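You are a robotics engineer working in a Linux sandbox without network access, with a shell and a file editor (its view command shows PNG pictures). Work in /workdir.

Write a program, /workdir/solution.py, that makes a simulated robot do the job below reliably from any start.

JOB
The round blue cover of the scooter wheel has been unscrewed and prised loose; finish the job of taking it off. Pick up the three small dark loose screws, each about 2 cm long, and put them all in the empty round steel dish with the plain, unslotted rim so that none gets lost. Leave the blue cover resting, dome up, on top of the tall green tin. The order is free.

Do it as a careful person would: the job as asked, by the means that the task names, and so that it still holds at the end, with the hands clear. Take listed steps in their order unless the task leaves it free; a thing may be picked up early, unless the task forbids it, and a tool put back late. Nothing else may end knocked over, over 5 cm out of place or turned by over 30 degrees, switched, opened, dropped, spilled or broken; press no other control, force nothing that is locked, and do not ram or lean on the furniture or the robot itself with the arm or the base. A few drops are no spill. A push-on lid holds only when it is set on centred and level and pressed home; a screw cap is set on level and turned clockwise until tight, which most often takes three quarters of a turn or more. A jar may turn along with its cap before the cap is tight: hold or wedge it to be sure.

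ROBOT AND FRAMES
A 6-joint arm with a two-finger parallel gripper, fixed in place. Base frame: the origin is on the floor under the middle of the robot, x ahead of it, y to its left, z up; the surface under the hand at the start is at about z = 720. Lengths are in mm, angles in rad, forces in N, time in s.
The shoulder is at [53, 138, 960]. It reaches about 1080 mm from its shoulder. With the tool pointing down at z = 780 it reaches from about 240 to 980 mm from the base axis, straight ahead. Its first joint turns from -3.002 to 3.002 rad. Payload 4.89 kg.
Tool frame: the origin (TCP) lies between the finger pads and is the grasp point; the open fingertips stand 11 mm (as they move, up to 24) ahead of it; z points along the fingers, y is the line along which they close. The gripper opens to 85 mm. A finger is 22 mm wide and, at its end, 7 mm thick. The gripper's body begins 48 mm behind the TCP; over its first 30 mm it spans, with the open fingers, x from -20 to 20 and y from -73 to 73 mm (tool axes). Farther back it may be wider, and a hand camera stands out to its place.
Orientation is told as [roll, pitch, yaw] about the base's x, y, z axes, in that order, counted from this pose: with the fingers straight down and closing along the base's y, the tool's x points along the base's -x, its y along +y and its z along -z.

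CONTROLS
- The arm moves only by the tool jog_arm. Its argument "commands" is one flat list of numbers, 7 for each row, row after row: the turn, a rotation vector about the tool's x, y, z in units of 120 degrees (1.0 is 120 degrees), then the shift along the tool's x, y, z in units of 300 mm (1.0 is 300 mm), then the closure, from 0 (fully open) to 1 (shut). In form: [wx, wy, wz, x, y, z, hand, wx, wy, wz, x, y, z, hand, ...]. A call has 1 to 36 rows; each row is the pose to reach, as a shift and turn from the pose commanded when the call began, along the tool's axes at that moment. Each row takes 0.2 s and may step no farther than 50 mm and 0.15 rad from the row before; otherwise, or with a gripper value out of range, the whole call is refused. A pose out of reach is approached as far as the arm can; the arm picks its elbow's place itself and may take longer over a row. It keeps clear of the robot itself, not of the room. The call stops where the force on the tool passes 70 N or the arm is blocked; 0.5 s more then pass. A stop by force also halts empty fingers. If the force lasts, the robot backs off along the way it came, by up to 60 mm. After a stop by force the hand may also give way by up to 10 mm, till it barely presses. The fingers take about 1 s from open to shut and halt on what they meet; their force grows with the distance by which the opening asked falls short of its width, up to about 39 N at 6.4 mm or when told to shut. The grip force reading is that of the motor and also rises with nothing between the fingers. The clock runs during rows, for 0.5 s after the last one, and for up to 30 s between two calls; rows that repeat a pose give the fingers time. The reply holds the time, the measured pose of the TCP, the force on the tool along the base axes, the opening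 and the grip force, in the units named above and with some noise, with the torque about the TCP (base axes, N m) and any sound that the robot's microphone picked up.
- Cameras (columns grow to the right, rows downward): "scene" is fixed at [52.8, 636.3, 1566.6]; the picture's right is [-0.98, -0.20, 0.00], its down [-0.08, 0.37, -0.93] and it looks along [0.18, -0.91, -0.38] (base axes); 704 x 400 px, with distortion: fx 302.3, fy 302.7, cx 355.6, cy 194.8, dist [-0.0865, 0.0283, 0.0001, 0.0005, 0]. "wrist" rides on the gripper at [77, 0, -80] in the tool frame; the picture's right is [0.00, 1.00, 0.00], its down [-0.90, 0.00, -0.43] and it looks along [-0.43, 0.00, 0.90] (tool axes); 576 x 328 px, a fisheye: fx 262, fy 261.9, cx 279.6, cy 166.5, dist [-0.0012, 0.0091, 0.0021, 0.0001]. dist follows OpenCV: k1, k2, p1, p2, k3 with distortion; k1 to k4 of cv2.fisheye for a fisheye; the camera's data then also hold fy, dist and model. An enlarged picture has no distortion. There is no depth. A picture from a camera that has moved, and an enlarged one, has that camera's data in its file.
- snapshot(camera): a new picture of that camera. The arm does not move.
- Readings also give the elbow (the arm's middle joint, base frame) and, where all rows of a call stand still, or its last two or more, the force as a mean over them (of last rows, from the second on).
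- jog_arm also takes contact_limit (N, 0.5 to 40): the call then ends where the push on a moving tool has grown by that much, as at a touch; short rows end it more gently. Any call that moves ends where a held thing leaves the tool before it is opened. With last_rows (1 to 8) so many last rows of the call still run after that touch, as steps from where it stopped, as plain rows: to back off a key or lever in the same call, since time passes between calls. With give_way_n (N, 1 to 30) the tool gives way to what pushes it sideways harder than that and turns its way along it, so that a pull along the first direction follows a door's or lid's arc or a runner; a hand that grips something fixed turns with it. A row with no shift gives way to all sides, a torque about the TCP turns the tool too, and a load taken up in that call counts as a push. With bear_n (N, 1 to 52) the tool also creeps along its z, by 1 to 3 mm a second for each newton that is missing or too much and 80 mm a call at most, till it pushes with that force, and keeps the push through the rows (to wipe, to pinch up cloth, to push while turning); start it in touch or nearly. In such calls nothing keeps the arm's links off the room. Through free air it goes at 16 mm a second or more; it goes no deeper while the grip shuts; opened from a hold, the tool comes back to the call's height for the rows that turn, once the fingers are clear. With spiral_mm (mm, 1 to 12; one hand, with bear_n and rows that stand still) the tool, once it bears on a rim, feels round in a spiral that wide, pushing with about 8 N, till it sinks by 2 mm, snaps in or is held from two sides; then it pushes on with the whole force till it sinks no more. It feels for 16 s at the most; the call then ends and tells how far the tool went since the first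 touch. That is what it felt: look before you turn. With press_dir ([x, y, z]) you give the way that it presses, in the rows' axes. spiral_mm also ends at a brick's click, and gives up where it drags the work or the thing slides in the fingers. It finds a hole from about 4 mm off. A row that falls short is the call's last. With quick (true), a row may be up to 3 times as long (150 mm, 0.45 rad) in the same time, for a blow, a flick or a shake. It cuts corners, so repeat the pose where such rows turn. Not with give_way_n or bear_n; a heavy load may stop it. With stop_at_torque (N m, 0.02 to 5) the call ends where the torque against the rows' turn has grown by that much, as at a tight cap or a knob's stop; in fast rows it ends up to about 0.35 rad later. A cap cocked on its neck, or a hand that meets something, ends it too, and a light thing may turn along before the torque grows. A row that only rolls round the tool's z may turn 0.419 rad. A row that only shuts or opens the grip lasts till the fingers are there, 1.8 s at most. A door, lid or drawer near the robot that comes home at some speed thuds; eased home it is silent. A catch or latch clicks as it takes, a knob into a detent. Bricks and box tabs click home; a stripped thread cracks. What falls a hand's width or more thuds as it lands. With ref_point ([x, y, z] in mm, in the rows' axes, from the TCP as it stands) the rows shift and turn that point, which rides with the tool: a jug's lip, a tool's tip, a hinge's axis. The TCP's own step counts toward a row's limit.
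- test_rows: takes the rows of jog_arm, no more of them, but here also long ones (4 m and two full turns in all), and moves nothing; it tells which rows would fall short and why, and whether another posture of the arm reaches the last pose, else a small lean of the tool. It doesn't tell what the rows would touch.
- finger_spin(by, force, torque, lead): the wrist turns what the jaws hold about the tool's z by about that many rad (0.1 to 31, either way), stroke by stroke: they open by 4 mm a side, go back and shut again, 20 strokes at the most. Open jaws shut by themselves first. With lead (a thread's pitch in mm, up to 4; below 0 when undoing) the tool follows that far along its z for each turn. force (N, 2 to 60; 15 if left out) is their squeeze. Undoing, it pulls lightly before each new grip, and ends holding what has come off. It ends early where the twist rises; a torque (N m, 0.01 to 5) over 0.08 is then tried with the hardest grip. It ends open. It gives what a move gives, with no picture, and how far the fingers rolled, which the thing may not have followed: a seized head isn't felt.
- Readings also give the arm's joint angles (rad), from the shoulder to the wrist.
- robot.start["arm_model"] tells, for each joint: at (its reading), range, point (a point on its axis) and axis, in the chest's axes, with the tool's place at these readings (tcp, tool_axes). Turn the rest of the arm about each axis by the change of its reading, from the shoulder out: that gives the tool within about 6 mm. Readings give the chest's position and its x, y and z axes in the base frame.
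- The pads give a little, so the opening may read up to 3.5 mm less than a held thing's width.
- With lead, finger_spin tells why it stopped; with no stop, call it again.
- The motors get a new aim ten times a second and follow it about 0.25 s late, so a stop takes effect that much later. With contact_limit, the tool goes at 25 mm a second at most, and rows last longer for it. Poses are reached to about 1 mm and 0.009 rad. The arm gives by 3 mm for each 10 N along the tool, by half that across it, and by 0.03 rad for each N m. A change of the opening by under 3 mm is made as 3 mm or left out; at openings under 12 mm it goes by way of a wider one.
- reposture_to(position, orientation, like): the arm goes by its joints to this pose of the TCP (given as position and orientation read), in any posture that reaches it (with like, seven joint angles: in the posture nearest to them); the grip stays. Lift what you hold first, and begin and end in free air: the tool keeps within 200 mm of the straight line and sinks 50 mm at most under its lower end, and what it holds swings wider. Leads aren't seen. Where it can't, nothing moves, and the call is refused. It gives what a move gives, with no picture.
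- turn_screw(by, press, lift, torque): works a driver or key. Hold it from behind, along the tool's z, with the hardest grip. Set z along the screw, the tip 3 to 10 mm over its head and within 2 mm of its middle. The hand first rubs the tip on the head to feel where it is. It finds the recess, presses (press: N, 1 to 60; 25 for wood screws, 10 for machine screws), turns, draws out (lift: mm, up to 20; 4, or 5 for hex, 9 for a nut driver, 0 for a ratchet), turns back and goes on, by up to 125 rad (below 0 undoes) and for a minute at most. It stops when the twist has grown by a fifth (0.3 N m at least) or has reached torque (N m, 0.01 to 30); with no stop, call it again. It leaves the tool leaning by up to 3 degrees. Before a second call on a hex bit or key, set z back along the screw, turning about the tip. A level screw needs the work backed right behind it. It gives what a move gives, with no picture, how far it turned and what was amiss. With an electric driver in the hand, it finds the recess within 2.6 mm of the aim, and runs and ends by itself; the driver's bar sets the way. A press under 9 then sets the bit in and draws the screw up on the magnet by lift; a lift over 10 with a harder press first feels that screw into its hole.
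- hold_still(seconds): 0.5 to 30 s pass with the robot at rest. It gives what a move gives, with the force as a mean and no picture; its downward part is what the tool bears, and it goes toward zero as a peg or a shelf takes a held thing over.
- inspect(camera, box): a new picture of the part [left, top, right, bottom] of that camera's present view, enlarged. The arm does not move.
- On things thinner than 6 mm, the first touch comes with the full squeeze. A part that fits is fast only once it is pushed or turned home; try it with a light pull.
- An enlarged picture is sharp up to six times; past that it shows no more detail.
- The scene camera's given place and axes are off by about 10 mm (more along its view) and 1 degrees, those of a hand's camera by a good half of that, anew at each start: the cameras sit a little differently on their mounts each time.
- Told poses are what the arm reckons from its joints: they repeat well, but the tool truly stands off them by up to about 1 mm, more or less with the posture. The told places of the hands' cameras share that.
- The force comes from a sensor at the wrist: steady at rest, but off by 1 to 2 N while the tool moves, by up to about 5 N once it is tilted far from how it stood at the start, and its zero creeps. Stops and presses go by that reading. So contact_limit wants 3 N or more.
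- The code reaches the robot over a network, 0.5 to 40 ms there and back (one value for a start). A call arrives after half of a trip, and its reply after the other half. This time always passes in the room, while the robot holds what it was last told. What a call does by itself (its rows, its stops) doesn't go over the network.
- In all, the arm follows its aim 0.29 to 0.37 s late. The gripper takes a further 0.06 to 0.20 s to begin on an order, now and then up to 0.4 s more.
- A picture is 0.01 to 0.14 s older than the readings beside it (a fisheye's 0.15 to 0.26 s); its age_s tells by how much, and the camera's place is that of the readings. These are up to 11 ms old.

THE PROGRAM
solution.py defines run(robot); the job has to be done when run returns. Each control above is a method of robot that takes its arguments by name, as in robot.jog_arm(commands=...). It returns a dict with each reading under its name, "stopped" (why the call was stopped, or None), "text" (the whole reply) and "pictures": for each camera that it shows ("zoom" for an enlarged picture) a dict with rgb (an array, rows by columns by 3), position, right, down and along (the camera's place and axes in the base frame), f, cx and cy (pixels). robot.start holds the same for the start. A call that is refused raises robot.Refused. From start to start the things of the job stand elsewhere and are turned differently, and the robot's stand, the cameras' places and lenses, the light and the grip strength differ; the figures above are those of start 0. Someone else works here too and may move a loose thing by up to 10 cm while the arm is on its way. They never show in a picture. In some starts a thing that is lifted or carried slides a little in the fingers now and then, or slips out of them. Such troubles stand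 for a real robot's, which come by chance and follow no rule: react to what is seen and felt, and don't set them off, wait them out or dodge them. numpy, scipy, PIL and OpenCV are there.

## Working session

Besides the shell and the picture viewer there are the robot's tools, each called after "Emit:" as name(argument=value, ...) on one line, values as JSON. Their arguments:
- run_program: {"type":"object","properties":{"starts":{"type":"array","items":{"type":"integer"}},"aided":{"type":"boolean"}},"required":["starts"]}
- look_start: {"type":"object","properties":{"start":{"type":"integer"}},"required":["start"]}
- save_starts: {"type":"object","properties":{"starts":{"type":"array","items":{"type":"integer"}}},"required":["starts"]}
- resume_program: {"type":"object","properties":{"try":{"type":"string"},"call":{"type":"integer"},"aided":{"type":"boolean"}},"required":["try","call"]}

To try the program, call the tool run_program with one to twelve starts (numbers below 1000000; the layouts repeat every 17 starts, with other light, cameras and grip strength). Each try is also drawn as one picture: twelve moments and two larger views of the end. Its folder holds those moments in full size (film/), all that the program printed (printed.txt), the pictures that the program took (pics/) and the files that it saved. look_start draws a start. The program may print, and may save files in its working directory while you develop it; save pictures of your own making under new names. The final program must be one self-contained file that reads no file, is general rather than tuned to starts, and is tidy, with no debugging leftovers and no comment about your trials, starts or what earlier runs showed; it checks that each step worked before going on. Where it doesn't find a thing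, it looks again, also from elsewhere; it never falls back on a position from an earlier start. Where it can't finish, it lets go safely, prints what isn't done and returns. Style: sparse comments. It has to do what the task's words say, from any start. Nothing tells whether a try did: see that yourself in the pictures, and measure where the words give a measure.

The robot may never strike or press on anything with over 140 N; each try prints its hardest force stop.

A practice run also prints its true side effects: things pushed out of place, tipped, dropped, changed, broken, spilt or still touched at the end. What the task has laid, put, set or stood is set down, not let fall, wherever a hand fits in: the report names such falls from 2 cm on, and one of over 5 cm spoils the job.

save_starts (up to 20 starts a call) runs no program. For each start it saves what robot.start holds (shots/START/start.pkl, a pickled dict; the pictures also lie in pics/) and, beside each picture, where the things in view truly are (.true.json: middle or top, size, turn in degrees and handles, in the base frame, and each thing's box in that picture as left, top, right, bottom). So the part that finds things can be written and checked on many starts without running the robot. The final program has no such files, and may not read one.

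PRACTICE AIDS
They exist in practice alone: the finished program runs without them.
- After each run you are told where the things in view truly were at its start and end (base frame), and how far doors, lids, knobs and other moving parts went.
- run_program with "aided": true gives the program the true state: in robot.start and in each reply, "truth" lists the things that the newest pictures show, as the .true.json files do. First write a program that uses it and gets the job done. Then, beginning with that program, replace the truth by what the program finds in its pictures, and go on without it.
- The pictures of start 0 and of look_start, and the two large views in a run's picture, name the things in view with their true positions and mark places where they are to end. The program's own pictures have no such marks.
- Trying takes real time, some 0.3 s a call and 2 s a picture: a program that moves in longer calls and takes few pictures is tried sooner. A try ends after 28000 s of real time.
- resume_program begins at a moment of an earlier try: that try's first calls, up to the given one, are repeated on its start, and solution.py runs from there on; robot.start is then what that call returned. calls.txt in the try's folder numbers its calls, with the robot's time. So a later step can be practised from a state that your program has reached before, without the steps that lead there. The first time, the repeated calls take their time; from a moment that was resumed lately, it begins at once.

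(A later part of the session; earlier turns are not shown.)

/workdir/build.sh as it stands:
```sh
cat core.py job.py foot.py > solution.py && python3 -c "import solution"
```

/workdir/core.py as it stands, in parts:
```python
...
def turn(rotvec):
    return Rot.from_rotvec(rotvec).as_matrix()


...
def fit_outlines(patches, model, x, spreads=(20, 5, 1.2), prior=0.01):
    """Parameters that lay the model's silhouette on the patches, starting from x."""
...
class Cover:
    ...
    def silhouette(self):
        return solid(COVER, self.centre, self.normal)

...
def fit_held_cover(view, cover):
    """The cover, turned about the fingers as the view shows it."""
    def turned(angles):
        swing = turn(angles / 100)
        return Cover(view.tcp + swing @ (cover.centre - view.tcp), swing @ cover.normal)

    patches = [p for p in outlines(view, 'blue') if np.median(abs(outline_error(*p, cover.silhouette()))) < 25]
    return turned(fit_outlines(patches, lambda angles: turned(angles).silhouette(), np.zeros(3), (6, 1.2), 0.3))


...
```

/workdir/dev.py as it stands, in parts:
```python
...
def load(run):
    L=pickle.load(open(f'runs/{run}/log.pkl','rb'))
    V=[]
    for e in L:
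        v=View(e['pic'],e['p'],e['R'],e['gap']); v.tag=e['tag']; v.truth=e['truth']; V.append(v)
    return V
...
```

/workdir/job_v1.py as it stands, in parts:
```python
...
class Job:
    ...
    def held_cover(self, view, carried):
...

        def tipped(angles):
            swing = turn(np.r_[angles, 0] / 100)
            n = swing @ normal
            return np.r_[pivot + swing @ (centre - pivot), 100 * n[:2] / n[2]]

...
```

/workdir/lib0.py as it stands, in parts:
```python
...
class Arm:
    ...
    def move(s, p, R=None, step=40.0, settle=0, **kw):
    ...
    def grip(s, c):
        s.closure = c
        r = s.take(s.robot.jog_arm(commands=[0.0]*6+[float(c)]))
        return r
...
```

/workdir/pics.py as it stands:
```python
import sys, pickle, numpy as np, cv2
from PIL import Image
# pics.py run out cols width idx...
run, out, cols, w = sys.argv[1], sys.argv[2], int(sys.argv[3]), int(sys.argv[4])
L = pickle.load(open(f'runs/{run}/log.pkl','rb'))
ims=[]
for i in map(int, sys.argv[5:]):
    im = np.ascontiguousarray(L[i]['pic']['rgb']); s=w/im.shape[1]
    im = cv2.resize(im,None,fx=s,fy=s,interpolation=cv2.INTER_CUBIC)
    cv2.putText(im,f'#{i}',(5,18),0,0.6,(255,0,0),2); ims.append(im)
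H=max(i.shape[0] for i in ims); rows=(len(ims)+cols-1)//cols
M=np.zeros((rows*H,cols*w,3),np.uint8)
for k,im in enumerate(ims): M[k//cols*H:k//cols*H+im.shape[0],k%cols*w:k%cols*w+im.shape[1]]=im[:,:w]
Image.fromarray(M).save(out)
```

```bash
cd /workdir && python3 - <<'E'
s=open('core.py').read()
s=s.replace('"""The cover, turned about the fingers as the view shows it."""','"""The cover, tipped about the fingers as the view shows it."""')
s=s.replace("""    def turned(angles):
        swing = turn(angles / 100)""","""    def tipped(angles):
        swing = turn(np.r_[angles, 0] / 100)""")
s=s.replace("return turned(fit_outlines(patches, lambda angles: turned(angles).silhouette(), np.zeros(3), (6, 1.2), 0.3))","return tipped(fit_outlines(patches, lambda angles: tipped(angles).silhouette(), np.zeros(2), (6, 1.2), 0.3))")
open('core.py','w').write(s)
E
sh build.sh
```

```text
(no output)
```

Emit:
run_program(starts=[4,7,9,10,11,12,13,14,15,16])

```text
start 4: the program ran to its end; ended at 207 s after 124 calls; force stops 0; side effects: none; picture: runs/008_start4/film.png
truly, at the start (base frame, mm): cover screw middle [869.0, 27.0, 860.0], turned 151.0 degrees; steel parts dish middle [739.0, 76.0, 741.0], turned -174.0 degrees; cover screw middle [901.0, 51.0, 860.0], turned 117.0 degrees; cover screw middle [909.0, -29.0, 860.0], turned -22.0 degrees; wheel cover middle [500.0, -290.0, 824.0], turned -90.0 degrees; grease tin middle [507.0, -672.0, 809.0], turned 179.0 degrees; spark plug middle [791.0, 301.0, 926.0], turned -90.0 degrees; screwdriver middle [874.0, -185.0, 865.0], turned 6.0 degrees
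truly, at the end (base frame, mm): cover screw middle [716.0, 59.0, 744.0], turned 154.0 degrees; steel parts dish middle [739.0, 76.0, 741.0], turned -174.0 degrees; cover screw middle [769.0, 75.0, 744.0], turned 114.0 degrees; cover screw middle [730.0, 104.0, 744.0], turned -13.0 degrees; wheel cover middle [507.0, -672.0, 901.0], turned -90.0 degrees; grease tin middle [507.0, -672.0, 809.0], turned 179.0 degrees; scooter wheel middle [620.0, -350.0, 767.0], turned -90.0 degrees
Done: the screws are in the dish and the cover rests on the tin.

start 7: the program ran to its end; ended at 341 s after 197 calls; force stops 0; side effects: none; picture: runs/008_start7/film.png
truly, at the start (base frame, mm): cover screw middle [953.0, -94.0, 860.0], turned -115.0 degrees; steel parts dish middle [694.0, -67.0, 741.0], turned 4.0 degrees; cover screw middle [978.0, 95.0, 860.0], turned 61.0 degrees; cover screw middle [919.0, -74.0, 860.0], turned -176.0 degrees; wheel cover middle [550.0, -340.0, 824.0], turned -90.0 degrees; grease tin middle [578.0, -715.0, 809.0], turned 92.0 degrees; spark plug middle [841.0, 251.0, 926.0], turned -90.0 degrees
truly, at the end (base frame, mm): cover screw middle [722.0, -66.0, 744.0], turned -114.0 degrees; steel parts dish middle [694.0, -67.0, 741.0], turned 4.0 degrees; cover screw middle [681.0, -37.0, 739.0], turned 83.0 degrees; cover screw middle [671.0, -81.0, 739.0], turned 118.0 degrees; wheel cover middle [578.0, -715.0, 901.0], turned -87.0 degrees; grease tin middle [578.0, -715.0, 809.0], turned 93.0 degrees; scooter wheel middle [670.0, -400.0, 767.0], turned -90.0 degrees
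truly, parts that move: wheel axle turns from 0 (shut) to 360 (open) degrees: 0 at the start, 0 to 0 on the way, 0 at the end
Done: the screws are in the dish and the cover rests on the tin.

start 9: the program ran to its end; ended at 202 s after 123 calls; force stops 0; side effects: none; picture: runs/008_start9/film.png
truly, at the start (base frame, mm): cover screw middle [895.0, 85.0, 860.0], turned 18.0 degrees; steel parts dish middle [710.0, -62.0, 741.0], turned -7.0 degrees; cover screw middle [813.0, -2.0, 860.0], turned 73.0 degrees; wheel cover middle [450.0, -340.0, 824.0], turned -90.0 degrees; grease tin middle [498.0, -768.0, 809.0], turned 177.0 degrees; spark plug middle [741.0, 251.0, 926.0], turned -90.0 degrees
truly, at the end (base frame, mm): cover screw middle [700.0, -32.0, 744.0], turned 8.0 degrees; steel parts dish middle [710.0, -62.0, 741.0], turned -7.0 degrees; cover screw middle [685.0, -78.0, 744.0], turned -155.0 degrees; cover screw middle [740.0, -61.0, 744.0], turned 71.0 degrees; wheel cover middle [498.0, -768.0, 901.0], turned -81.0 degrees; grease tin middle [498.0, -768.0, 809.0], turned 177.0 degrees; scooter wheel middle [570.0, -400.0, 767.0], turned -90.0 degrees
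Done: the screws are in the dish and the cover rests on the tin.

start 10: the program ran to its end; ended at 211 s after 121 calls; force stops 0; side effects: none; picture: runs/008_start10/film.png
truly, at the start (base frame, mm): steel parts dish middle [621.0, -19.0, 741.0], turned 167.0 degrees; wheel cover middle [550.0, -340.0, 824.0], turned -90.0 degrees; grease tin middle [578.0, -764.0, 809.0], turned -160.0 degrees; spark plug middle [841.0, 251.0, 926.0], turned -90.0 degrees
truly, at the end (base frame, mm): cover screw middle [596.0, -38.0, 744.0], turned -39.0 degrees; steel parts dish middle [621.0, -19.0, 741.0], turned 167.0 degrees; cover screw middle [651.0, -20.0, 744.0], turned -19.0 degrees; cover screw middle [610.0, 9.0, 744.0], turned -129.0 degrees; wheel cover middle [578.0, -764.0, 901.0], turned -87.0 degrees; grease tin middle [578.0, -764.0, 809.0], turned -160.0 degrees; scooter wheel middle [670.0, -400.0, 767.0], turned -90.0 degrees
Done: the screws are in the dish and the cover rests on the tin.

start 11: the program ran to its end; ended at 225 s after 129 calls; force stops 0; side effects: none; picture: runs/008_start11/film.png
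truly, at the start (base frame, mm): steel parts dish middle [737.0, 51.0, 741.0], turned -180.0 degrees; cover screw middle [854.0, 145.0, 860.0], turned -171.0 degrees; wheel cover middle [500.0, -240.0, 824.0], turned -90.0 degrees; grease tin middle [521.0, -637.0, 809.0], turned 37.0 degrees; scooter wheel middle [620.0, -300.0, 767.0], turned -90.0 degrees; screwdriver middle [874.0, -135.0, 865.0], turned 6.0 degrees; hammer middle [935.0, -377.0, 861.0], turned -93.0 degrees
truly, at the end (base frame, mm): cover screw middle [768.0, 51.0, 744.0], turned 9.0 degrees; steel parts dish middle [737.0, 51.0, 741.0], turned -180.0 degrees; cover screw middle [729.0, 78.0, 744.0], turned -177.0 degrees; cover screw middle [713.0, 32.0, 744.0], turned 28.0 degrees; wheel cover middle [521.0, -637.0, 901.0], turned -87.0 degrees; grease tin middle [521.0, -637.0, 809.0], turned 37.0 degrees; scooter wheel middle [620.0, -300.0, 767.0], turned -90.0 degrees
Done: the screws are in the dish and the cover rests on the tin.

start 12: the program ran to its end; ended at 204 s after 118 calls; force stops 0; side effects: none; picture: runs/008_start12/film.png
truly, at the start (base frame, mm): steel parts dish middle [740.0, 63.0, 741.0], turned 117.0 degrees; wheel cover middle [500.0, -290.0, 824.0], turned -90.0 degrees; grease tin middle [513.0, -722.0, 809.0], turned 12.0 degrees; scooter wheel middle [620.0, -350.0, 767.0], turned -90.0 degrees
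truly, at the end (base frame, mm): cover screw middle [765.0, 24.0, 739.0], turned -165.0 degrees; steel parts dish middle [740.0, 63.0, 741.0], turned 117.0 degrees; cover screw middle [781.0, 74.0, 739.0], turned -171.0 degrees; cover screw middle [742.0, 91.0, 739.0], turned -83.0 degrees; wheel cover middle [521.0, -728.0, 902.0], turned -90.0 degrees; grease tin middle [513.0, -722.0, 809.0], turned 12.0 degrees; scooter wheel middle [620.0, -350.0, 767.0], turned -90.0 degrees
truly, parts that move: wheel axle turns from 0 (shut) to 360 (open) degrees: 0 at the start, 0 to 0 on the way, 0 at the end
Done: the screws are in the dish and the cover rests on the tin.

start 13: the program ran to its end; ended at 289 s after 183 calls; force stops 0; side effects: cover tipped; cover on the floor; cover is still touched; picture: runs/008_start13/film.png
truly, at the start (base frame, mm): cover screw middle [906.0, 175.0, 860.0], turned -95.0 degrees; steel parts dish middle [707.0, 115.0, 741.0], turned -71.0 degrees; cover screw middle [907.0, 145.0, 860.0], turned 43.0 degrees; cover screw middle [871.0, 128.0, 860.0], turned 147.0 degrees; wheel cover middle [500.0, -240.0, 824.0], turned -90.0 degrees; grease tin middle [528.0, -648.0, 809.0], turned 0.0 degrees; spark plug middle [791.0, 351.0, 926.0], turned -90.0 degrees; old engine middle [836.0, 544.0, 852.0], turned -90.0 degrees
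truly, at the end (base frame, mm): cover screw middle [682.0, 97.0, 744.0], turned -96.0 degrees; steel parts dish middle [707.0, 115.0, 741.0], turned -71.0 degrees; cover screw middle [698.0, 143.0, 744.0], turned -4.0 degrees; cover screw middle [736.0, 115.0, 744.0], turned 147.0 degrees; wheel cover middle [-211.0, 128.0, 64.0], turned 26.0 degrees; grease tin middle [528.0, -648.0, 809.0], turned 0.0 degrees; spark plug middle [791.0, 351.0, 926.0], turned -90.0 degrees; wire brush middle [1019.0, 9.0, 858.0], turned -118.0 degrees; screwdriver middle [874.0, -135.0, 865.0], turned 6.0 degrees
truly, parts that move: wheel axle turns from 0 (shut) to 360 (open) degrees: 0 at the start, 0 to 0 on the way, 0 at the end
Gave up a step: the cover or the green tin was not found.
Not done: the cover is not resting on the green tin.

start 14: the program ran to its end; ended at 252 s after 135 calls; force stops 0; side effects: none; picture: runs/008_start14/film.png
truly, at the start (base frame, mm): steel parts dish middle [709.0, 11.0, 741.0], turned -4.0 degrees; wheel cover middle [550.0, -340.0, 824.0], turned -90.0 degrees; grease tin middle [556.0, -733.0, 809.0], turned -88.0 degrees; scooter wheel middle [670.0, -400.0, 767.0], turned -90.0 degrees
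truly, at the end (base frame, mm): steel parts dish middle [709.0, 11.0, 741.0], turned -4.0 degrees; wheel cover middle [558.0, -736.0, 901.0], turned -87.0 degrees; grease tin middle [556.0, -733.0, 809.0], turned -88.0 degrees; scooter wheel middle [670.0, -400.0, 767.0], turned -90.0 degrees
truly, parts that move: wheel axle turns from 0 (shut) to 360 (open) degrees: 0 at the start, 0 to 0 on the way, 0 at the end
Gave up a step: no other loose screw was found.
Not done: only 0 of 3 screws are in the dish.

start 15: the program ran to its end; ended at 257 s after 146 calls; force stops 0; side effects: none; picture: runs/008_start15/film.png
truly, at the start (base frame, mm): steel parts dish middle [555.0, 118.0, 741.0], turned 126.0 degrees; wheel cover middle [500.0, -240.0, 824.0], turned -90.0 degrees; grease tin middle [516.0, -649.0, 809.0], turned -91.0 degrees; scooter wheel middle [620.0, -300.0, 767.0], turned -90.0 degrees
truly, at the end (base frame, mm): cover screw middle [529.0, 103.0, 739.0], turned -24.0 degrees; steel parts dish middle [555.0, 118.0, 741.0], turned 126.0 degrees; cover screw middle [585.0, 117.0, 744.0], turned 178.0 degrees; cover screw middle [545.0, 146.0, 744.0], turned -168.0 degrees; wheel cover middle [516.0, -649.0, 901.0], turned -87.0 degrees; grease tin middle [516.0, -649.0, 809.0], turned -91.0 degrees; scooter wheel middle [620.0, -300.0, 767.0], turned -90.0 degrees
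Done: the screws are in the dish and the cover rests on the tin.

start 16: the program ran to its end; ended at 264 s after 157 calls; force stops 0; side effects: none; picture: runs/008_start16/film.png
truly, at the start (base frame, mm): cover screw middle [940.0, 137.0, 860.0], turned 62.0 degrees; steel parts dish middle [646.0, -2.0, 741.0], turned -94.0 degrees; cover screw middle [855.0, 46.0, 860.0], turned 11.0 degrees; cover screw middle [868.0, -19.0, 860.0], turned 65.0 degrees; wheel cover middle [500.0, -290.0, 824.0], turned -90.0 degrees; grease tin middle [509.0, -691.0, 809.0], turned 89.0 degrees; scooter wheel middle [620.0, -350.0, 767.0], turned -90.0 degrees
truly, at the end (base frame, mm): cover screw middle [619.0, -22.0, 739.0], turned 87.0 degrees; steel parts dish middle [646.0, -2.0, 741.0], turned -94.0 degrees; cover screw middle [636.0, 25.0, 744.0], turned 8.0 degrees; cover screw middle [675.0, -1.0, 744.0], turned 70.0 degrees; wheel cover middle [513.0, -697.0, 902.0], turned -90.0 degrees; grease tin middle [509.0, -691.0, 809.0], turned 89.0 degrees; scooter wheel middle [620.0, -350.0, 767.0], turned -90.0 degrees
truly, parts that move: wheel axle turns from 0 (shut) to 360 (open) degrees: 0 at the start, 0 to 0 on the way, 0 at the end
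Done: the screws are in the dish and the cover rests on the tin.
```

```bash
cd /workdir && sed -n '/stored 3/,$p' runs/008_start13/notes.txt | cut -c1-200 | head -40; echo ==== 14; head -14 runs/008_start14/notes.txt | cut -c1-200; for s in 12 16; do echo == $s; sed -n '/pinched/,$p' runs/008_start$s/notes.txt | cut -c1-200; done
```

```text
 160.0 #27 stored 3 3
 160.0 #27 result [-27.5 407.5 93.7] -77.29 0.03
 160.0 #27 headings ((4.26, -0.95), (3.20, -1.00), (1.90, -0.90), (1.61, -1.05))
 173.1 #29 blue [500.1 -238.5 812.7 -2.9 1.9] (313, 2, 2)
 173.1 #29 headings ((3.14, -0.95), (2.24, -1.00), (0.93, -1.05), (0.86, -0.90))
 183.2 #29 at rim -0.95 [-0.083 -0.107 0.085]
 184.6 #29 pinched 4.30
 188.2 #29 short [428.5 -138.5 954.9] [428.5 -138.1 956.0] stopped in row 8: the held thing left the tool; the commanded pose is now the measured one
 190.3 #29 SOUND heard: thud
 193.1 #31 blue [533.3 -285.6 886.0 0.0 0.0] (0, 0, 2)
 193.1 #31 green [528.8 -647.5] (81, 2, 2)
 207.1 #34 blue None None
 214.8 #37 blue None None
 222.1 #40 blue [884.6 -355.7 1064.9 21.4 35.1] (29, 2, 3)
 229.9 #43 blue None None
 238.4 #46 blue None None
 247.1 #49 blue None None
 255.6 #52 blue [526.1 -562.2 1140.8 44.8 -29.2] (33, 1, 3)
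 265.9 #55 blue None None
 273.5 #58 blue None None
 281.1 #61 blue [379.8 220.5 1077.4 -91.9 16.8] (0, 0, 3)
 289.3 #64 blue [593.7 278.1 1050.6 -73.1 26.8] (14, 1, 3)
 289.3 #64 cpu 41.42
==== 14
  25.8 #9 room [2.3 -4.6 2.3 0.0 -0.0 0.0] 720.01 867.70 [650.6 -394.0 720.0] 482.07 1277
  25.8 #9 dish [708.0 10.0] 0.91
  25.8 #9 blue [547.8 -341.0 814.9 -2.0 1.3] (806, 7, 9)
  25.8 #9 green [553.5 -734.5] (284, 4, 9)
  25.8 #9 screws 867.70 ()
  56.3 #12 screws 867.70 ()
  69.7 #15 screws 867.70 (([983.6 -183.2], 0.58), ([984.5 -157.2], 0.48))
  81.7 #17 confirm [983.6 -183.2 872.3] 0.58 [990.7 -181.3 872.3] 4.00 0.24
  89.1 #19 confirm [984.5 -157.2 872.3] 0.48 [991.2 -152.9 872.3] 4.19 0.24
  96.7 #22 screws 720.01 ()
 109.3 #25 screws 720.01 ()
 120.6 #28 screws 720.01 ()
 133.7 #31 screws 720.01 ()
 147.0 #34 screws 720.01 ()
== 12
 180.6 #28 pinched 4.30
 184.8 #29 held [499.7 -290.5 953.4] [-0.017 0.018 1.000] 4.30
 190.5 #30 held [512.0 -721.8 944.7] [-0.056 -0.078 0.995] 4.80
 190.5 #30 green [511.3 -722.8] (154, 1, 1)
 192.6 #31 held [511.0 -722.7 913.0] [-0.005 0.002 1.000] 5.20
 194.4 #31 short [445.1 -619.2 892.0] [445.8 -619.4 900.3] stopped in row 6: the force on the tool changed by as much as was asked; the commanded pose now lies on the ro
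 194.4 #31 seated [512.8 -722.6 899.7] 4.30
 204.4 #33 blue [519.4 -728.8 891.5 5.5 -4.5] (339, 2, 2)
 204.4 #33 green [512.0 -723.8] (158, 2, 2)
 204.4 #33 result [7.5 -5.0 172.0] 1.05 0.07
 204.4 #33 cpu 36.29
== 16
 239.7 #42 pinched 4.30
 244.7 #43 held [499.7 -289.4 947.8] [0.012 -0.019 1.000] 4.70
 250.1 #44 held [510.3 -693.5 939.8] [0.045 -0.050 0.998] 5.80
 250.1 #44 green [508.6 -691.4] (143, 1, 1)
 252.1 #45 held [508.9 -692.0 912.5] [-0.000 0.001 1.000] 5.80
 254.0 #45 short [443.0 -589.0 891.5] [442.6 -589.7 895.8] stopped in row 7: the force on the tool changed by as much as was asked; the commanded pose now lies on the ro
 254.0 #45 seated [509.5 -693.0 894.4] 5.00
 264.4 #47 blue [512.6 -697.4 891.4 1.8 -5.5] (341, 2, 2)
 264.4 #47 green [508.9 -692.5] (179, 2, 2)
 264.4 #47 result [3.8 -4.8 172.5] 1.45 0.06
 264.4 #47 cpu 47.75
```

View /workdir/runs/008_start13/film.png

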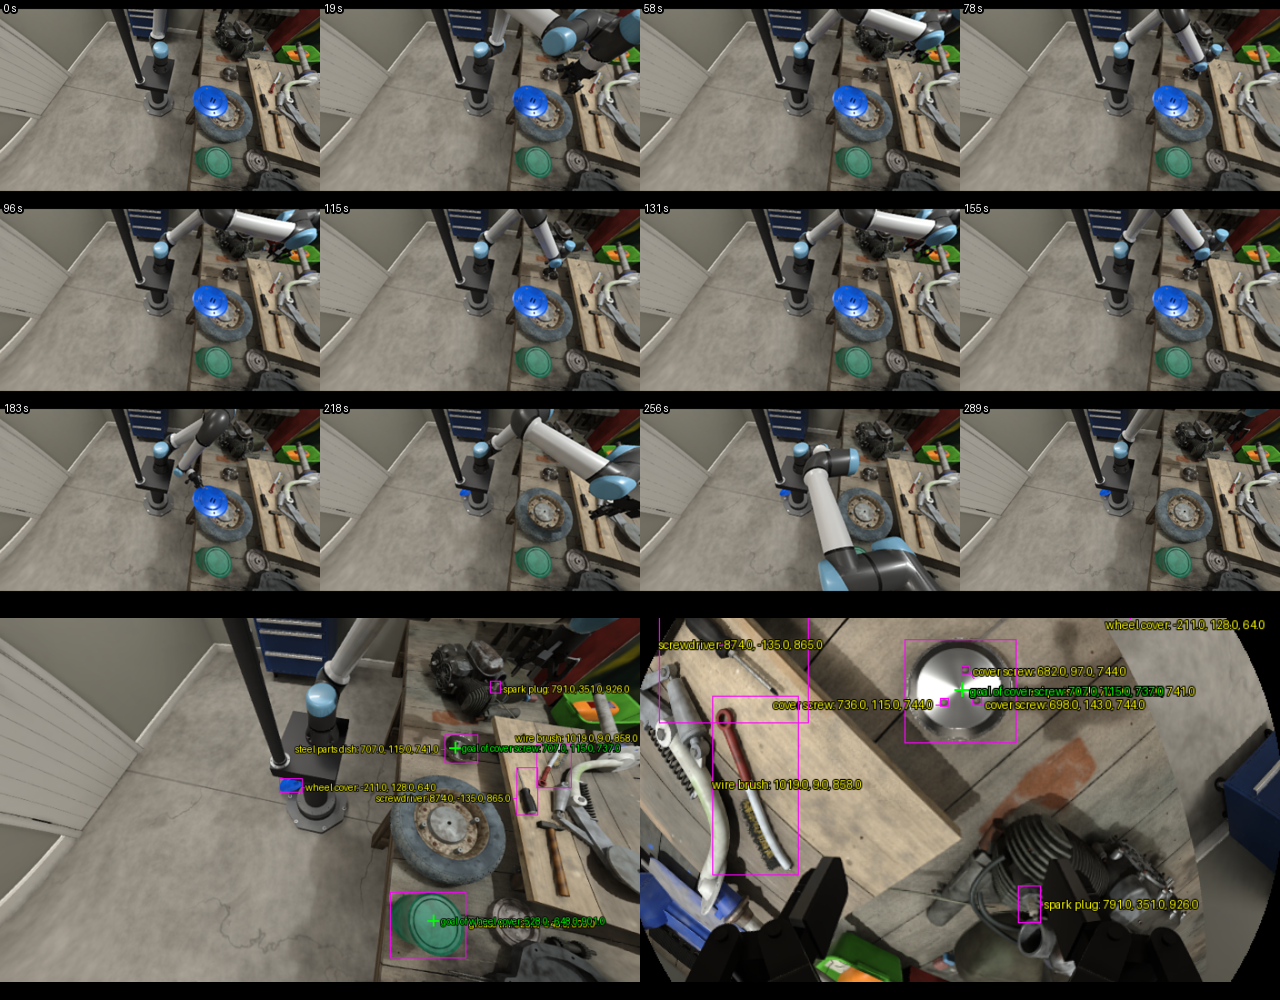

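```bash
cd /workdir && awk '$2>172 && $2<192' runs/008_start13/calls.txt; awk '$2>168 && $2<183' runs/008_start12/calls.txt; awk '$2>227 && $2<242' runs/008_start16/calls.txt;  cat lib0.py | head -60; python3 pics.py 008_start12 v/a.png 2 780 28 29 30 31
```

```text
101 173.1 s jog_arm
102 173.1 s snapshot
103 174.3 s test_rows
104 175.9 s jog_arm
105 177.5 s jog_arm
106 180.2 s jog_arm
107 183.2 s jog_arm
108 184.6 s jog_arm
109 186.4 s jog_arm
110 188.2 s jog_arm
111 190.3 s jog_arm
112 191.5 s jog_arm
113 191.5 s snapshot
95 169.3 s jog_arm
96 169.3 s snapshot
97 170.3 s test_rows
98 171.8 s jog_arm
99 173.2 s jog_arm
100 176.1 s jog_arm
101 179.2 s jog_arm
102 180.6 s jog_arm
103 182.5 s jog_arm
134 228.5 s jog_arm
135 228.5 s snapshot
136 229.2 s test_rows
137 230.8 s jog_arm
138 232.5 s jog_arm
139 235.3 s jog_arm
140 238.2 s jog_arm
141 239.7 s jog_arm
import numpy as np, cv2, pickle
from scipy.spatial.transform import Rotation as Rot
DOWN = np.diag([-1.0, 1.0, -1.0])
def down(yaw=0.0, pitch=0.0, roll=0.0):
    return Rot.from_euler('z', yaw).as_matrix() @ Rot.from_euler('xy', [roll, pitch]).as_matrix() @ DOWN
def side(heading, dip=0.0, flip=1):
    z = np.array([np.cos(heading)*np.cos(dip), np.sin(heading)*np.cos(dip), -np.sin(dip)])
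    x = flip*np.array([np.sin(heading), -np.cos(heading), 0.0])
    return np.column_stack([x, np.cross(z, x), z])
class Arm:
    def __init__(s, robot):
        s.robot = robot; s.closure = 0.0; s.n = 0; s.take(robot.start); s.log=[]
    def take(s, r):
        s.r = r
        s.p = np.array(r['position'], float)
        s.R = Rot.from_euler('xyz', r['orientation']).as_matrix() @ DOWN
        return r
    def rows(s, p, R, step=40.0, turn=0.12):
        d = s.R.T @ (np.asarray(p, float) - s.p)
        w = Rot.from_matrix(s.R.T @ R).as_rotvec()
        n = int(max(1, np.ceil(np.linalg.norm(d)/step), np.ceil(np.linalg.norm(w)/turn)))
        return [list(w*k/n/(2*np.pi/3)) + list(d*k/n/300) + [s.closure] for k in range(1, n+1)]
    def move(s, p, R=None, step=40.0, settle=0, **kw):
        R = s.R if R is None else R
        while True:
            rows = s.rows(p, R, step); rows += rows[-1:]*settle
            r = s.take(s.robot.jog_arm(commands=[float(v) for row in rows[:36] for v in row], **kw))
            if len(rows) <= 36 or r['stopped']: break
        if r['stopped'] or np.linalg.norm(s.p-p)>4: print('  move t=',r['time'], np.round(p,1), '->', s.p, str(r['stopped'])[:90], r['ft_force'], r['finger_gap'])
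        for l in r['text'].split('\n'):
            if 'sound' in l or 'hear' in l: print('  ',l,[k for k in r])
        return r
    def grip(s, c):
        s.closure = c
        r = s.take(s.robot.jog_arm(commands=[0.0]*6+[float(c)]))
        return r
    def snap(s, box=None, cam='wrist', tag=''):
        r = s.robot.snapshot(camera=cam) if box is None else s.robot.inspect(camera=cam, box=box)
        pic = r['pictures'][cam if box is None else 'zoom']
        s.log.append(dict(pic=pic, p=s.p, R=s.R, truth=r.get('truth'), tag=tag, gap=s.r['finger_gap']))
        return pic
class Kin:
    def __init__(s, start):
        m = start['arm_model']
        A = np.array(start['chest axes']).T; c = np.array(start['chest position'])
        s.at = np.array(m['at']); s.lo, s.hi = np.array(m['range']).T
        s.pt = np.array(m['point']) @ A.T + c; s.ax = np.array(m['axis']) @ A.T
        s.tcp = A @ m['tcp'] + c; s.R = A @ np.array(m['tool_axes']).T
        s.free = np.flatnonzero(s.hi > s.lo)
    def fk(s, q):
        R = np.eye(3); t = np.zeros(3); pts=[]; axs=[]
        for i in s.free:
            pts.append(R @ s.pt[i] + t); axs.append(R @ s.ax[i])
            Q = Rot.from_rotvec(s.ax[i]*(q[i]-s.at[i])).as_matrix()
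            t = R @ (s.pt[i]-Q @ s.pt[i]) + t; R = R @ Q
        return R @ s.tcp + t, R @ s.R, np.array(pts), np.array(axs)
    def ik(s, p, R, q):
        q = np.array(q, float)
        for _ in range(80):
            fp, fR, pts, axs = s.fk(q)
```

View /workdir/v/a.png

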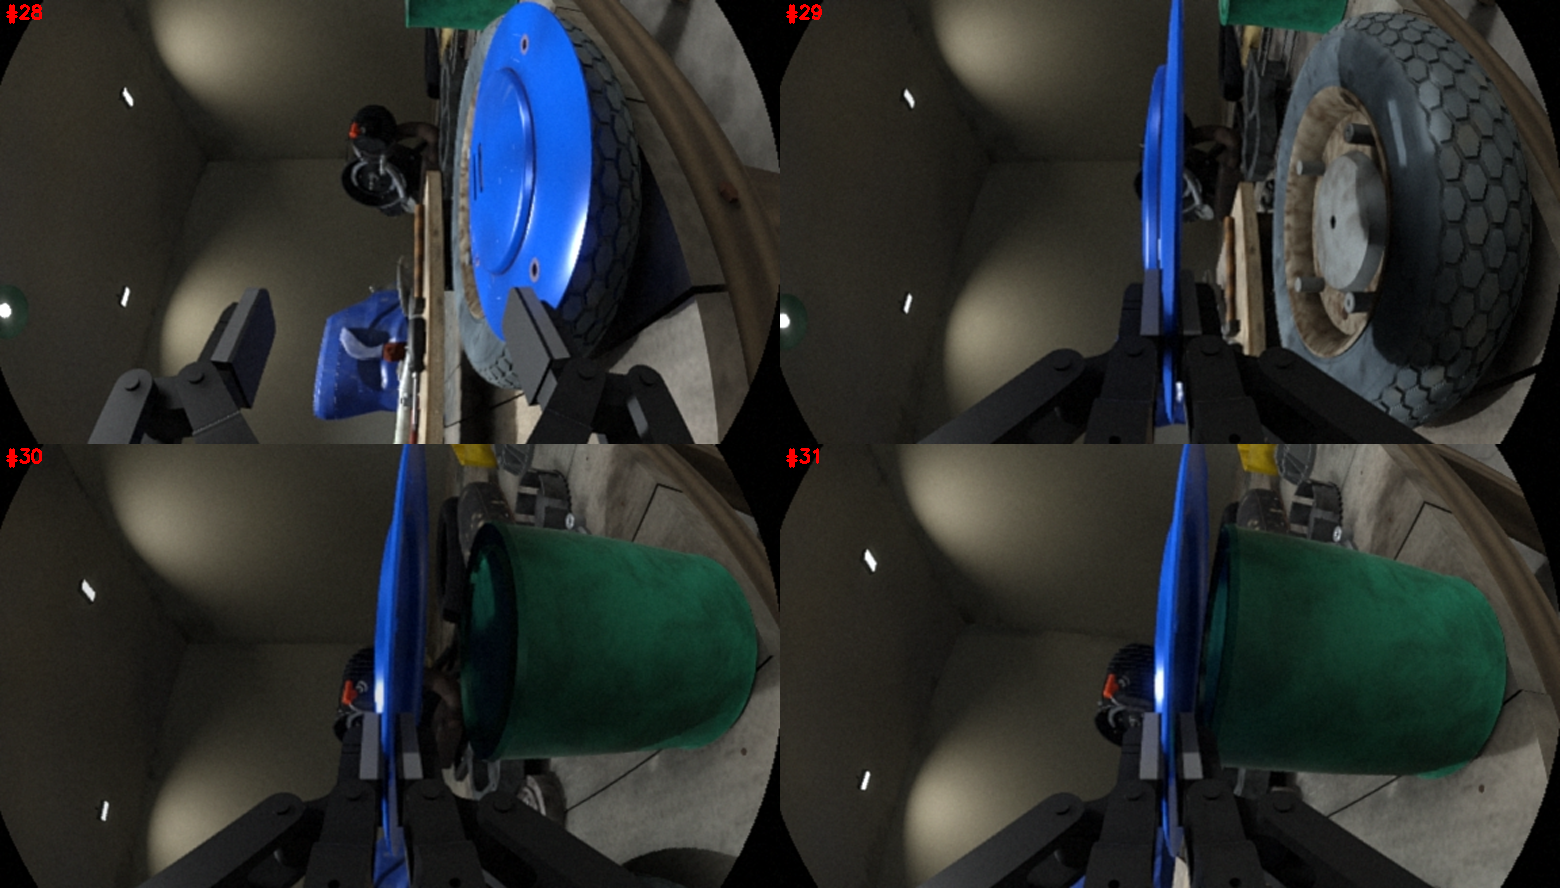

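```bash
cd /workdir && cat > exp1.py <<'E'

def run(robot):
    a = Arm(robot); a.closure = 1 - 32/85
    def rep(tag):
        r = robot.hold_still(seconds=0.5)
        t = [t for t in robot.snapshot(camera='wrist')['truth'] if 'wheel cover' in str(t)]
        F, M = np.array(r['ft_force']), np.array(r['moment'])
        c = np.array(t[0]['middle']) - a.p if t else None
        print(tag, r['time'], 'gap', r['finger_gap'], 'grip', r['grasp_force'], 'F', F, 'M', M, 'c', None if c is None else (c.round(1), round(float(np.hypot(*c[:2])),1), t[0].get('tilt')))
        return t
    print(rep('open'))
    a.grip(1.0); rep('shut')
    a.move(a.p + [0,0,12], step=8, settle=2); rep('12')
    a.move(a.p + [0,0,13], step=8, settle=2); rep('25')
    a.move(a.p + [60,-40,0], step=20, settle=2); rep('side')
    a.move(a.p + [0,0,110], step=20, settle=2); rep('up')
    a.move(a.p + [-20,-100,0], step=20, settle=2); rep('side')
    a.move(a.p + [20,100,0], step=40, settle=2); rep('fast')
    a.move(a.p + [0,0,-110], step=40, settle=2); rep('fastdown')
E
cat lib0.py exp1.py > solution.py
```

```text
(no output)
```

Emit:
resume_program(try="008_start13", call=107, aided=true)

```text
start 13: the program crashed; ended at 184 s after 2 calls; force stops 0; side effects: none; picture: runs/009_start13/film.png
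truly, at the start (base frame, mm): cover screw middle [906.0, 175.0, 860.0], turned -95.0 degrees; steel parts dish middle [707.0, 115.0, 741.0], turned -71.0 degrees; cover screw middle [907.0, 145.0, 860.0], turned 43.0 degrees; cover screw middle [871.0, 128.0, 860.0], turned 147.0 degrees; wheel cover middle [500.0, -240.0, 824.0], turned -90.0 degrees; grease tin middle [528.0, -648.0, 809.0], turned 0.0 degrees; spark plug middle [791.0, 351.0, 926.0], turned -90.0 degrees; old engine middle [836.0, 544.0, 852.0], turned -90.0 degrees
truly, at the end (base frame, mm): steel parts dish middle [707.0, 115.0, 741.0], turned -71.0 degrees; wheel cover middle [500.0, -240.0, 824.0], turned -90.0 degrees; grease tin middle [528.0, -648.0, 809.0], turned 0.0 degrees; scooter wheel middle [620.0, -300.0, 767.0], turned -90.0 degrees
Traceback (most recent call last):
  File "solution.py", line 80, in run
    print(rep('open'))
          ~~~^^^^^^^^
  File "solution.py", line 77, in rep
    c = np.array(t[0]['middle']) - a.p if t else None
                 ~~~~^^^^^^^^^^
KeyError: 'middle'
```

Emit:
resume_program(try="008_start12", call=101, aided=true)

```text
start 12: the program crashed; ended at 180 s after 2 calls; force stops 0; side effects: none; picture: runs/010_start12/film.png
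truly, at the start (base frame, mm): steel parts dish middle [740.0, 63.0, 741.0], turned 117.0 degrees; wheel cover middle [500.0, -290.0, 824.0], turned -90.0 degrees; grease tin middle [513.0, -722.0, 809.0], turned 12.0 degrees; scooter wheel middle [620.0, -350.0, 767.0], turned -90.0 degrees
truly, at the end (base frame, mm): steel parts dish middle [740.0, 63.0, 741.0], turned 117.0 degrees; wheel cover middle [500.0, -290.0, 824.0], turned -90.0 degrees; grease tin middle [513.0, -722.0, 809.0], turned 12.0 degrees; scooter wheel middle [620.0, -350.0, 767.0], turned -90.0 degrees
truly, parts that move: wheel axle turns from 0 (shut) to 360 (open) degrees: 0 at the start, 0 to 0 on the way, 0 at the end
Traceback (most recent call last):
  File "solution.py", line 80, in run
    print(rep('open'))
          ~~~^^^^^^^^
  File "solution.py", line 77, in rep
    c = np.array(t[0]['middle']) - a.p if t else None
                 ~~~~^^^^^^^^^^
KeyError: 'middle'
```

```bash
cd /workdir && python3 - <<'E'
import json,glob
f=glob.glob('shots/0/pics/*scene*.true.json')+glob.glob('shots/0/*scene*.true.json')
j=json.load(open(f[0]))
for t in (j if isinstance(j,list) else j.get('things',[j])):
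    if 'wheel cover' in str(t): print(str(t)[:700])
E
```

```text
{'name': 'wheel cover', 'centre': [500.0, -290.0, 824.0], 'size': [267.0, 267.0, 20.0], 'yaw': -90.0, 'tilt': 2, 'foot_top_z': [809.0, 839.0], 'box': [252, 257, 320, 302]}
```

```bash
cd /workdir && sed -i "s/t\[0\]\['middle'\]/t[0]['centre']/; s/print(rep('open'))/rep('open')/" exp1.py && cat lib0.py exp1.py > solution.py
```

```text
(no output)
```

Emit:
resume_program(try="008_start13", call=107, aided=true)

```text
start 13: the program ran to its end; ended at 207 s after 26 calls; force stops 0; side effects: cover is still touched; wheel is still touched; picture: runs/011_start13/film.png
truly, at the start (base frame, mm): cover screw middle [906.0, 175.0, 860.0], turned -95.0 degrees; steel parts dish middle [707.0, 115.0, 741.0], turned -71.0 degrees; cover screw middle [907.0, 145.0, 860.0], turned 43.0 degrees; cover screw middle [871.0, 128.0, 860.0], turned 147.0 degrees; wheel cover middle [500.0, -240.0, 824.0], turned -90.0 degrees; grease tin middle [528.0, -648.0, 809.0], turned 0.0 degrees; spark plug middle [791.0, 351.0, 926.0], turned -90.0 degrees; old engine middle [836.0, 544.0, 852.0], turned -90.0 degrees
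truly, at the end (base frame, mm): steel parts dish middle [707.0, 115.0, 741.0], turned -71.0 degrees; wheel cover middle [557.0, -278.0, 851.0], turned -90.0 degrees; grease tin middle [528.0, -648.0, 809.0], turned 0.0 degrees; scooter wheel middle [620.0, -300.0, 767.0], turned -90.0 degrees; screwdriver middle [874.0, -135.0, 865.0], turned 6.0 degrees
open 184.2 gap 31.7 grip 0.1 F [ 3.4  1.5 -3.4] M [-0.51 -0.39 -0.47] c (array([  71.7, -101.5,   12.4]), 124.3, 2)
shut 186.7 gap 4.3 grip 29.0 F [ 4.3  1.5 -3.4] M [-0.27 -0.32 -0.43] c (array([  71.7, -101.6,   12.8]), 124.4, 2)
12 189.2 gap 4.3 grip 29.7 F [ 4.2  1.  -7.8] M [-0.13 -0.14 -0.52] c (array([  70.6, -101.6,   12.5]), 123.7, 2)
25 192.5 gap 4.3 grip 29.7 F [ 4.   1.  -7.5] M [-0.09 -0.11 -0.51] c (array([  71.3, -101. ,   13. ]), 123.6, 2)
side 195.3 gap 4.3 grip 29.7 F [-4.4  8.1  1.7] M [ 0.36  0.21 -0.27] c (array([  71.7, -101. ,   12. ]), 123.9, 2)
up 198.6 gap 4.9 grip 29.6 F [ 3.9  0.9 -7.9] M [-0.14 -0.14 -0.49] c (array([  70.7, -101.9,   11.4]), 124.0, 1)
side 201.9 gap 4.9 grip 30.0 F [ 4.3  1.  -7.1] M [-0.04 -0.08 -0.53] c (array([  70.9, -102.1,   10.8]), 124.3, 1)
fast 204.6 gap 4.9 grip 29.8 F [ 4.1  0.5 -7.7] M [-0.13 -0.13 -0.47] c (array([  70.5, -102.4,   11.3]), 124.3, 1)
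fastdown 207.2 gap 4.3 grip 29.1 F [0.8 3.8 7.9] M [ 0.38  0.05 -0.38] c (array([  70.5, -102.3,   12.6]), 124.2, 2)
```

Emit:
resume_program(try="008_start12", call=101, aided=true)

```text
start 12: the program ran to its end; ended at 203 s after 26 calls; force stops 0; side effects: cover is still touched; wheel is still touched; picture: runs/012_start12/film.png
truly, at the start (base frame, mm): steel parts dish middle [740.0, 63.0, 741.0], turned 117.0 degrees; wheel cover middle [500.0, -290.0, 824.0], turned -90.0 degrees; grease tin middle [513.0, -722.0, 809.0], turned 12.0 degrees; scooter wheel middle [620.0, -350.0, 767.0], turned -90.0 degrees
truly, at the end (base frame, mm): steel parts dish middle [740.0, 63.0, 741.0], turned 117.0 degrees; wheel cover middle [561.0, -331.0, 846.0], turned -91.0 degrees; grease tin middle [513.0, -722.0, 809.0], turned 12.0 degrees; scooter wheel middle [620.0, -350.0, 767.0], turned -90.0 degrees; screwdriver middle [874.0, -185.0, 865.0], turned 6.0 degrees
open 180.2 gap 32.3 grip 0.1 F [-0.6 -3.3 -0.1] M [0.02 0.02 0.32] c (array([  67.4, -102.5,   12. ]), 122.7, 2)
shut 182.8 gap 4.3 grip 35.5 F [-0.1 -3.6 -0.2] M [0.28 0.12 0.42] c (array([  67.5, -102.5,   12.5]), 122.7, 2)
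12 185.3 gap 4.3 grip 35.8 F [-0.7 -3.8 -4.9] M [0.39 0.24 0.38] c (array([  67.5, -102.3,   12.5]), 122.6, 2)
25 187.9 gap 4.3 grip 35.3 F [-0.5 -3.6 -4.8] M [0.4  0.24 0.34] c (array([  67.4, -102.8,   12.1]), 122.9, 2)
  move t= 189.8 [ 492.6 -227.2  835.9] -> [ 488.4 -223.7  837.2] None [-13.2, 6.4, 4.5] 4.3
side 190.9 gap 4.3 grip 34.5 F [-13.3   6.5   4.1] M [1.04 0.7  0.67] c (array([  71.6, -106.3,    6.8]), 128.2, 1)
up 194.2 gap 5.2 grip 36.3 F [-0.8 -3.9 -4.8] M [0.41 0.25 0.39] c (array([  70. , -107.4,    2.3]), 128.2, 4)
side 197.6 gap 5.2 grip 36.1 F [-0.6 -3.6 -4.5] M [0.46 0.28 0.36] c (array([  70.9, -107.7,    2.1]), 128.9, 4)
fast 200.4 gap 5.2 grip 36.3 F [-1.  -4.2 -4.7] M [0.41 0.25 0.45] c (array([  70.9, -107.6,    2.6]), 128.9, 4)
fastdown 203.2 gap 4.8 grip 35.6 F [-4.5 -0.2 10.4] M [0.92 0.44 0.48] c (array([  70.8, -107.4,    6.3]), 128.6, 2)
```

```bash
cd /workdir && cat > summ.py <<'E'
import sys,re,glob
for d in sorted(glob.glob(f'runs/{sys.argv[1]}_*'),key=lambda d:int(d.split('start')[1])):
    L=open(d+'/notes.txt').read().split('\n'); out=[]
    for l in L:
        w=l.split()
        if len(w)<3: continue
        t,k=w[0],w[2]
        if k=='confirm': out.append(f"c{w[-1]}{'S' if w[-2]=='None' else 'L'}")
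        elif k=='hover' and float(w[-1])<0.6: out.append(f'HOVER{w[-1]}')
        elif k=='closed': out.append(f'g{float(w[-1]):.1f}')
        elif 'left the tool' in l: out.append(f'SLIP@{t}{re.findall(r"\[.*?\]",l)[1]}')
        elif k=='short' and 'changed by' not in l: out.append('SHORT@'+t)
        elif k=='stored': out.append(f'={w[3]}/{w[4]}')
        elif k=='set' and w[4]=='False': out.append('NOSET')
        elif k=='pinched': out.append(f'| P{float(w[-1]):.1f}')
        elif k=='held': out.append(f'h{float(w[-1]):.1f}')
        elif k=='result' and abs(float(w[-2]))<50: out.append('R'+re.findall(r"\[.*?\]",l)[0]+w[-1])
    print(d.split('start')[1].rjust(4),' '.join(out))
E
python3 summ.py 008
```

```text
   4 c0.91S g11.5 =1/1 c0.86S g11.5 =2/2 c0.87S g11.5 =3/3 | P4.5 h4.5 h4.5 h4.5 R[1.0 -1.1 168.9]0.01
   7 c0.88S g11.6 =1/1 c0.85S g0.0 c0.87S g11.6 SLIP@126.6[918.1 -72.8 914.0] c0.74L g11.6 =2/2 c0.37L c0.35L c0.40L c0.21L c0.33L c0.64L g11.2 =3/3 | P4.4 h4.4 h4.4 h4.4 R[0.9 0.5 170.7]0.01
   9 c0.90S g11.5 =1/1 c0.83S g11.5 =2/2 c0.89S g11.5 =3/3 | P4.3 h4.3 h4.3 h4.3 R[0.3 0.2 170.8]0.01
  10 c0.83S g11.6 =1/1 c0.90S g11.6 =2/2 c0.90S g11.6 =3/3 | P4.3 h4.3 h4.3 h4.3 R[0.2 0.3 171.0]0.00
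  11 c0.84S g11.5 =1/1 c0.84S g11.5 =2/2 c0.81S g11.5 =3/3 | P4.5 h4.5 h4.5 h4.5 R[-0.3 0.6 171.0]0.01
  12 c0.82S g11.6 =1/1 c0.85S g11.6 SLIP@112.6[748.8 90.8 873.6] =2/2 c0.81S g11.6 =3/3 | P4.3 h4.3 h4.8 h5.2 R[7.5 -5.0 172.0]0.07
  13 c0.88S g11.5 =1/1 c0.86S g11.5 =2/2 c0.90S g11.2 =3/3 | P4.3 SLIP@188.2[428.5 -138.1 956.0]
  14 c0.24L c0.24L | P4.4 h4.4 h4.4 h4.4 R[2.2 -2.2 170.7]0.05
  15 c0.88S g11.6 SLIP@72.1[675.4 114.1 915.2] =0/0 c0.87S g11.6 =1/1 c0.88S g11.6 =2/2 c0.71L g20.4 =3/3 | P4.4 h4.4 h4.4 h4.4 R[0.1 0.8 171.3]0.01
  16 c0.78S g11.5 =1/1 c0.75S g11.5 =2/2 c0.77S g11.5 SLIP@153.8[829.9 81.6 913.8] =2/2 c0.36L c0.72L g11.5 =3/3 | P4.3 h4.7 h5.8 h5.8 R[3.8 -4.8 172.5]0.06
```

```bash
cd /workdir && cat > exp2.py <<'E'

def run(robot):
    a = Arm(robot); a.closure = 1 - 32/85
    def rep(tag):
        r = robot.hold_still(seconds=0.5)
        t = [t for t in robot.snapshot(camera='wrist')['truth'] if 'wheel cover' in str(t)]
        F, M = np.array(r['ft_force']), np.array(r['moment'])
        c = np.array(t[0]['centre']) - a.p
        print(tag, 'gap', r['finger_gap'], 'F', F, 'r', round(float(np.hypot(*c[:2])),1), 'dz', round(c[2],1), 'tilt', t[0]['tilt'], t[0]['foot_top_z'])
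        return np.array(t[0]['centre'])
    R0 = a.R.copy(); z = R0[:,2].copy(); h = z*[1,1,0]/np.hypot(*z[:2])
    a.grip(1.0); a.move(a.p + [0,0,6], step=8, settle=1); a.move(a.p + [-20,10,0], step=8, settle=1); a.move(a.p + [0,0,-6], step=4, settle=2)
    a.grip(1-20/85); c = rep('moved'); p0 = a.p.copy(); r0 = np.hypot(*(c-p0)[:2])
    for r in (131, 116, 109, 102, 95):
        p = p0 + z*(r0 - r)
        a.move(p, R0, step=6, settle=2, contact_limit=6)
        a.grip(1.0); rep(f'{r} shut')
        q = a.p.copy()
        a.move(q + [0,0,28], R0, step=14, settle=2); rep(f'{r}   up')
        a.move(q, R0, step=6, settle=2, contact_limit=8)
        a.grip(1-20/85)
        t = [t for t in robot.snapshot(camera='wrist')['truth'] if 'wheel cover' in str(t)]
        r0 = np.hypot(*(np.array(t[0]['centre'])-p0)[:2])
E
cat lib0.py exp2.py > solution.py
```

```text
(no output)
```

Emit:
resume_program(try="008_start13", call=107, aided=true)

```text
start 13: the program ran to its end; ended at 245 s after 57 calls; force stops 0; side effects: cover is still touched; picture: runs/013_start13/film.png
truly, at the start (base frame, mm): cover screw middle [906.0, 175.0, 860.0], turned -95.0 degrees; steel parts dish middle [707.0, 115.0, 741.0], turned -71.0 degrees; cover screw middle [907.0, 145.0, 860.0], turned 43.0 degrees; cover screw middle [871.0, 128.0, 860.0], turned 147.0 degrees; wheel cover middle [500.0, -240.0, 824.0], turned -90.0 degrees; grease tin middle [528.0, -648.0, 809.0], turned 0.0 degrees; spark plug middle [791.0, 351.0, 926.0], turned -90.0 degrees; old engine middle [836.0, 544.0, 852.0], turned -90.0 degrees
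truly, at the end (base frame, mm): steel parts dish middle [707.0, 115.0, 741.0], turned -71.0 degrees; wheel cover middle [482.0, -232.0, 823.0], turned -90.0 degrees; grease tin middle [528.0, -648.0, 809.0], turned 0.0 degrees; scooter wheel middle [620.0, -300.0, 767.0], turned -90.0 degrees
moved gap 20.0 F [ 4.2  0.8 -3.6] r 122.8 dz 12.2 tilt 6 [793.0, 852.0]
131 shut gap 4.0 F [ 4.6  0.8 -2.7] r 132.3 dz 13.6 tilt 2 [806.0, 841.0]
131   up gap 4.9 F [ 4.   1.4 -7.1] r 132.6 dz 0.6 tilt 5 [814.0, 863.0]
116 shut gap 4.3 F [ 4.8  1.3 -3.2] r 117.1 dz 12.2 tilt 2 [806.0, 841.0]
116   up gap 4.3 F [ 4.   0.8 -7.7] r 116.7 dz 15.4 tilt 3 [833.0, 876.0]
109 shut gap 4.3 F [ 4.6  1.  -3. ] r 109.7 dz 12.3 tilt 3 [805.0, 842.0]
109   up gap 4.3 F [ 4.   1.1 -7.1] r 109.3 dz 13.8 tilt 3 [833.0, 873.0]
102 shut gap 11.5 F [ 3.3  1.4 -1. ] r 101.9 dz 9.8 tilt 4 [802.0, 844.0]
102   up gap 8.8 F [ 3.9  1.4 -7.5] r 104.0 dz 1.2 tilt 4 [818.0, 864.0]
95 shut gap 12.4 F [2.5 1.7 0. ] r 96.8 dz 7.6 tilt 3 [804.0, 843.0]
95   up gap 11.2 F [ 4.3  1.8 -5.6] r 97.3 dz -5.3 tilt 7 [802.0, 870.0]
```

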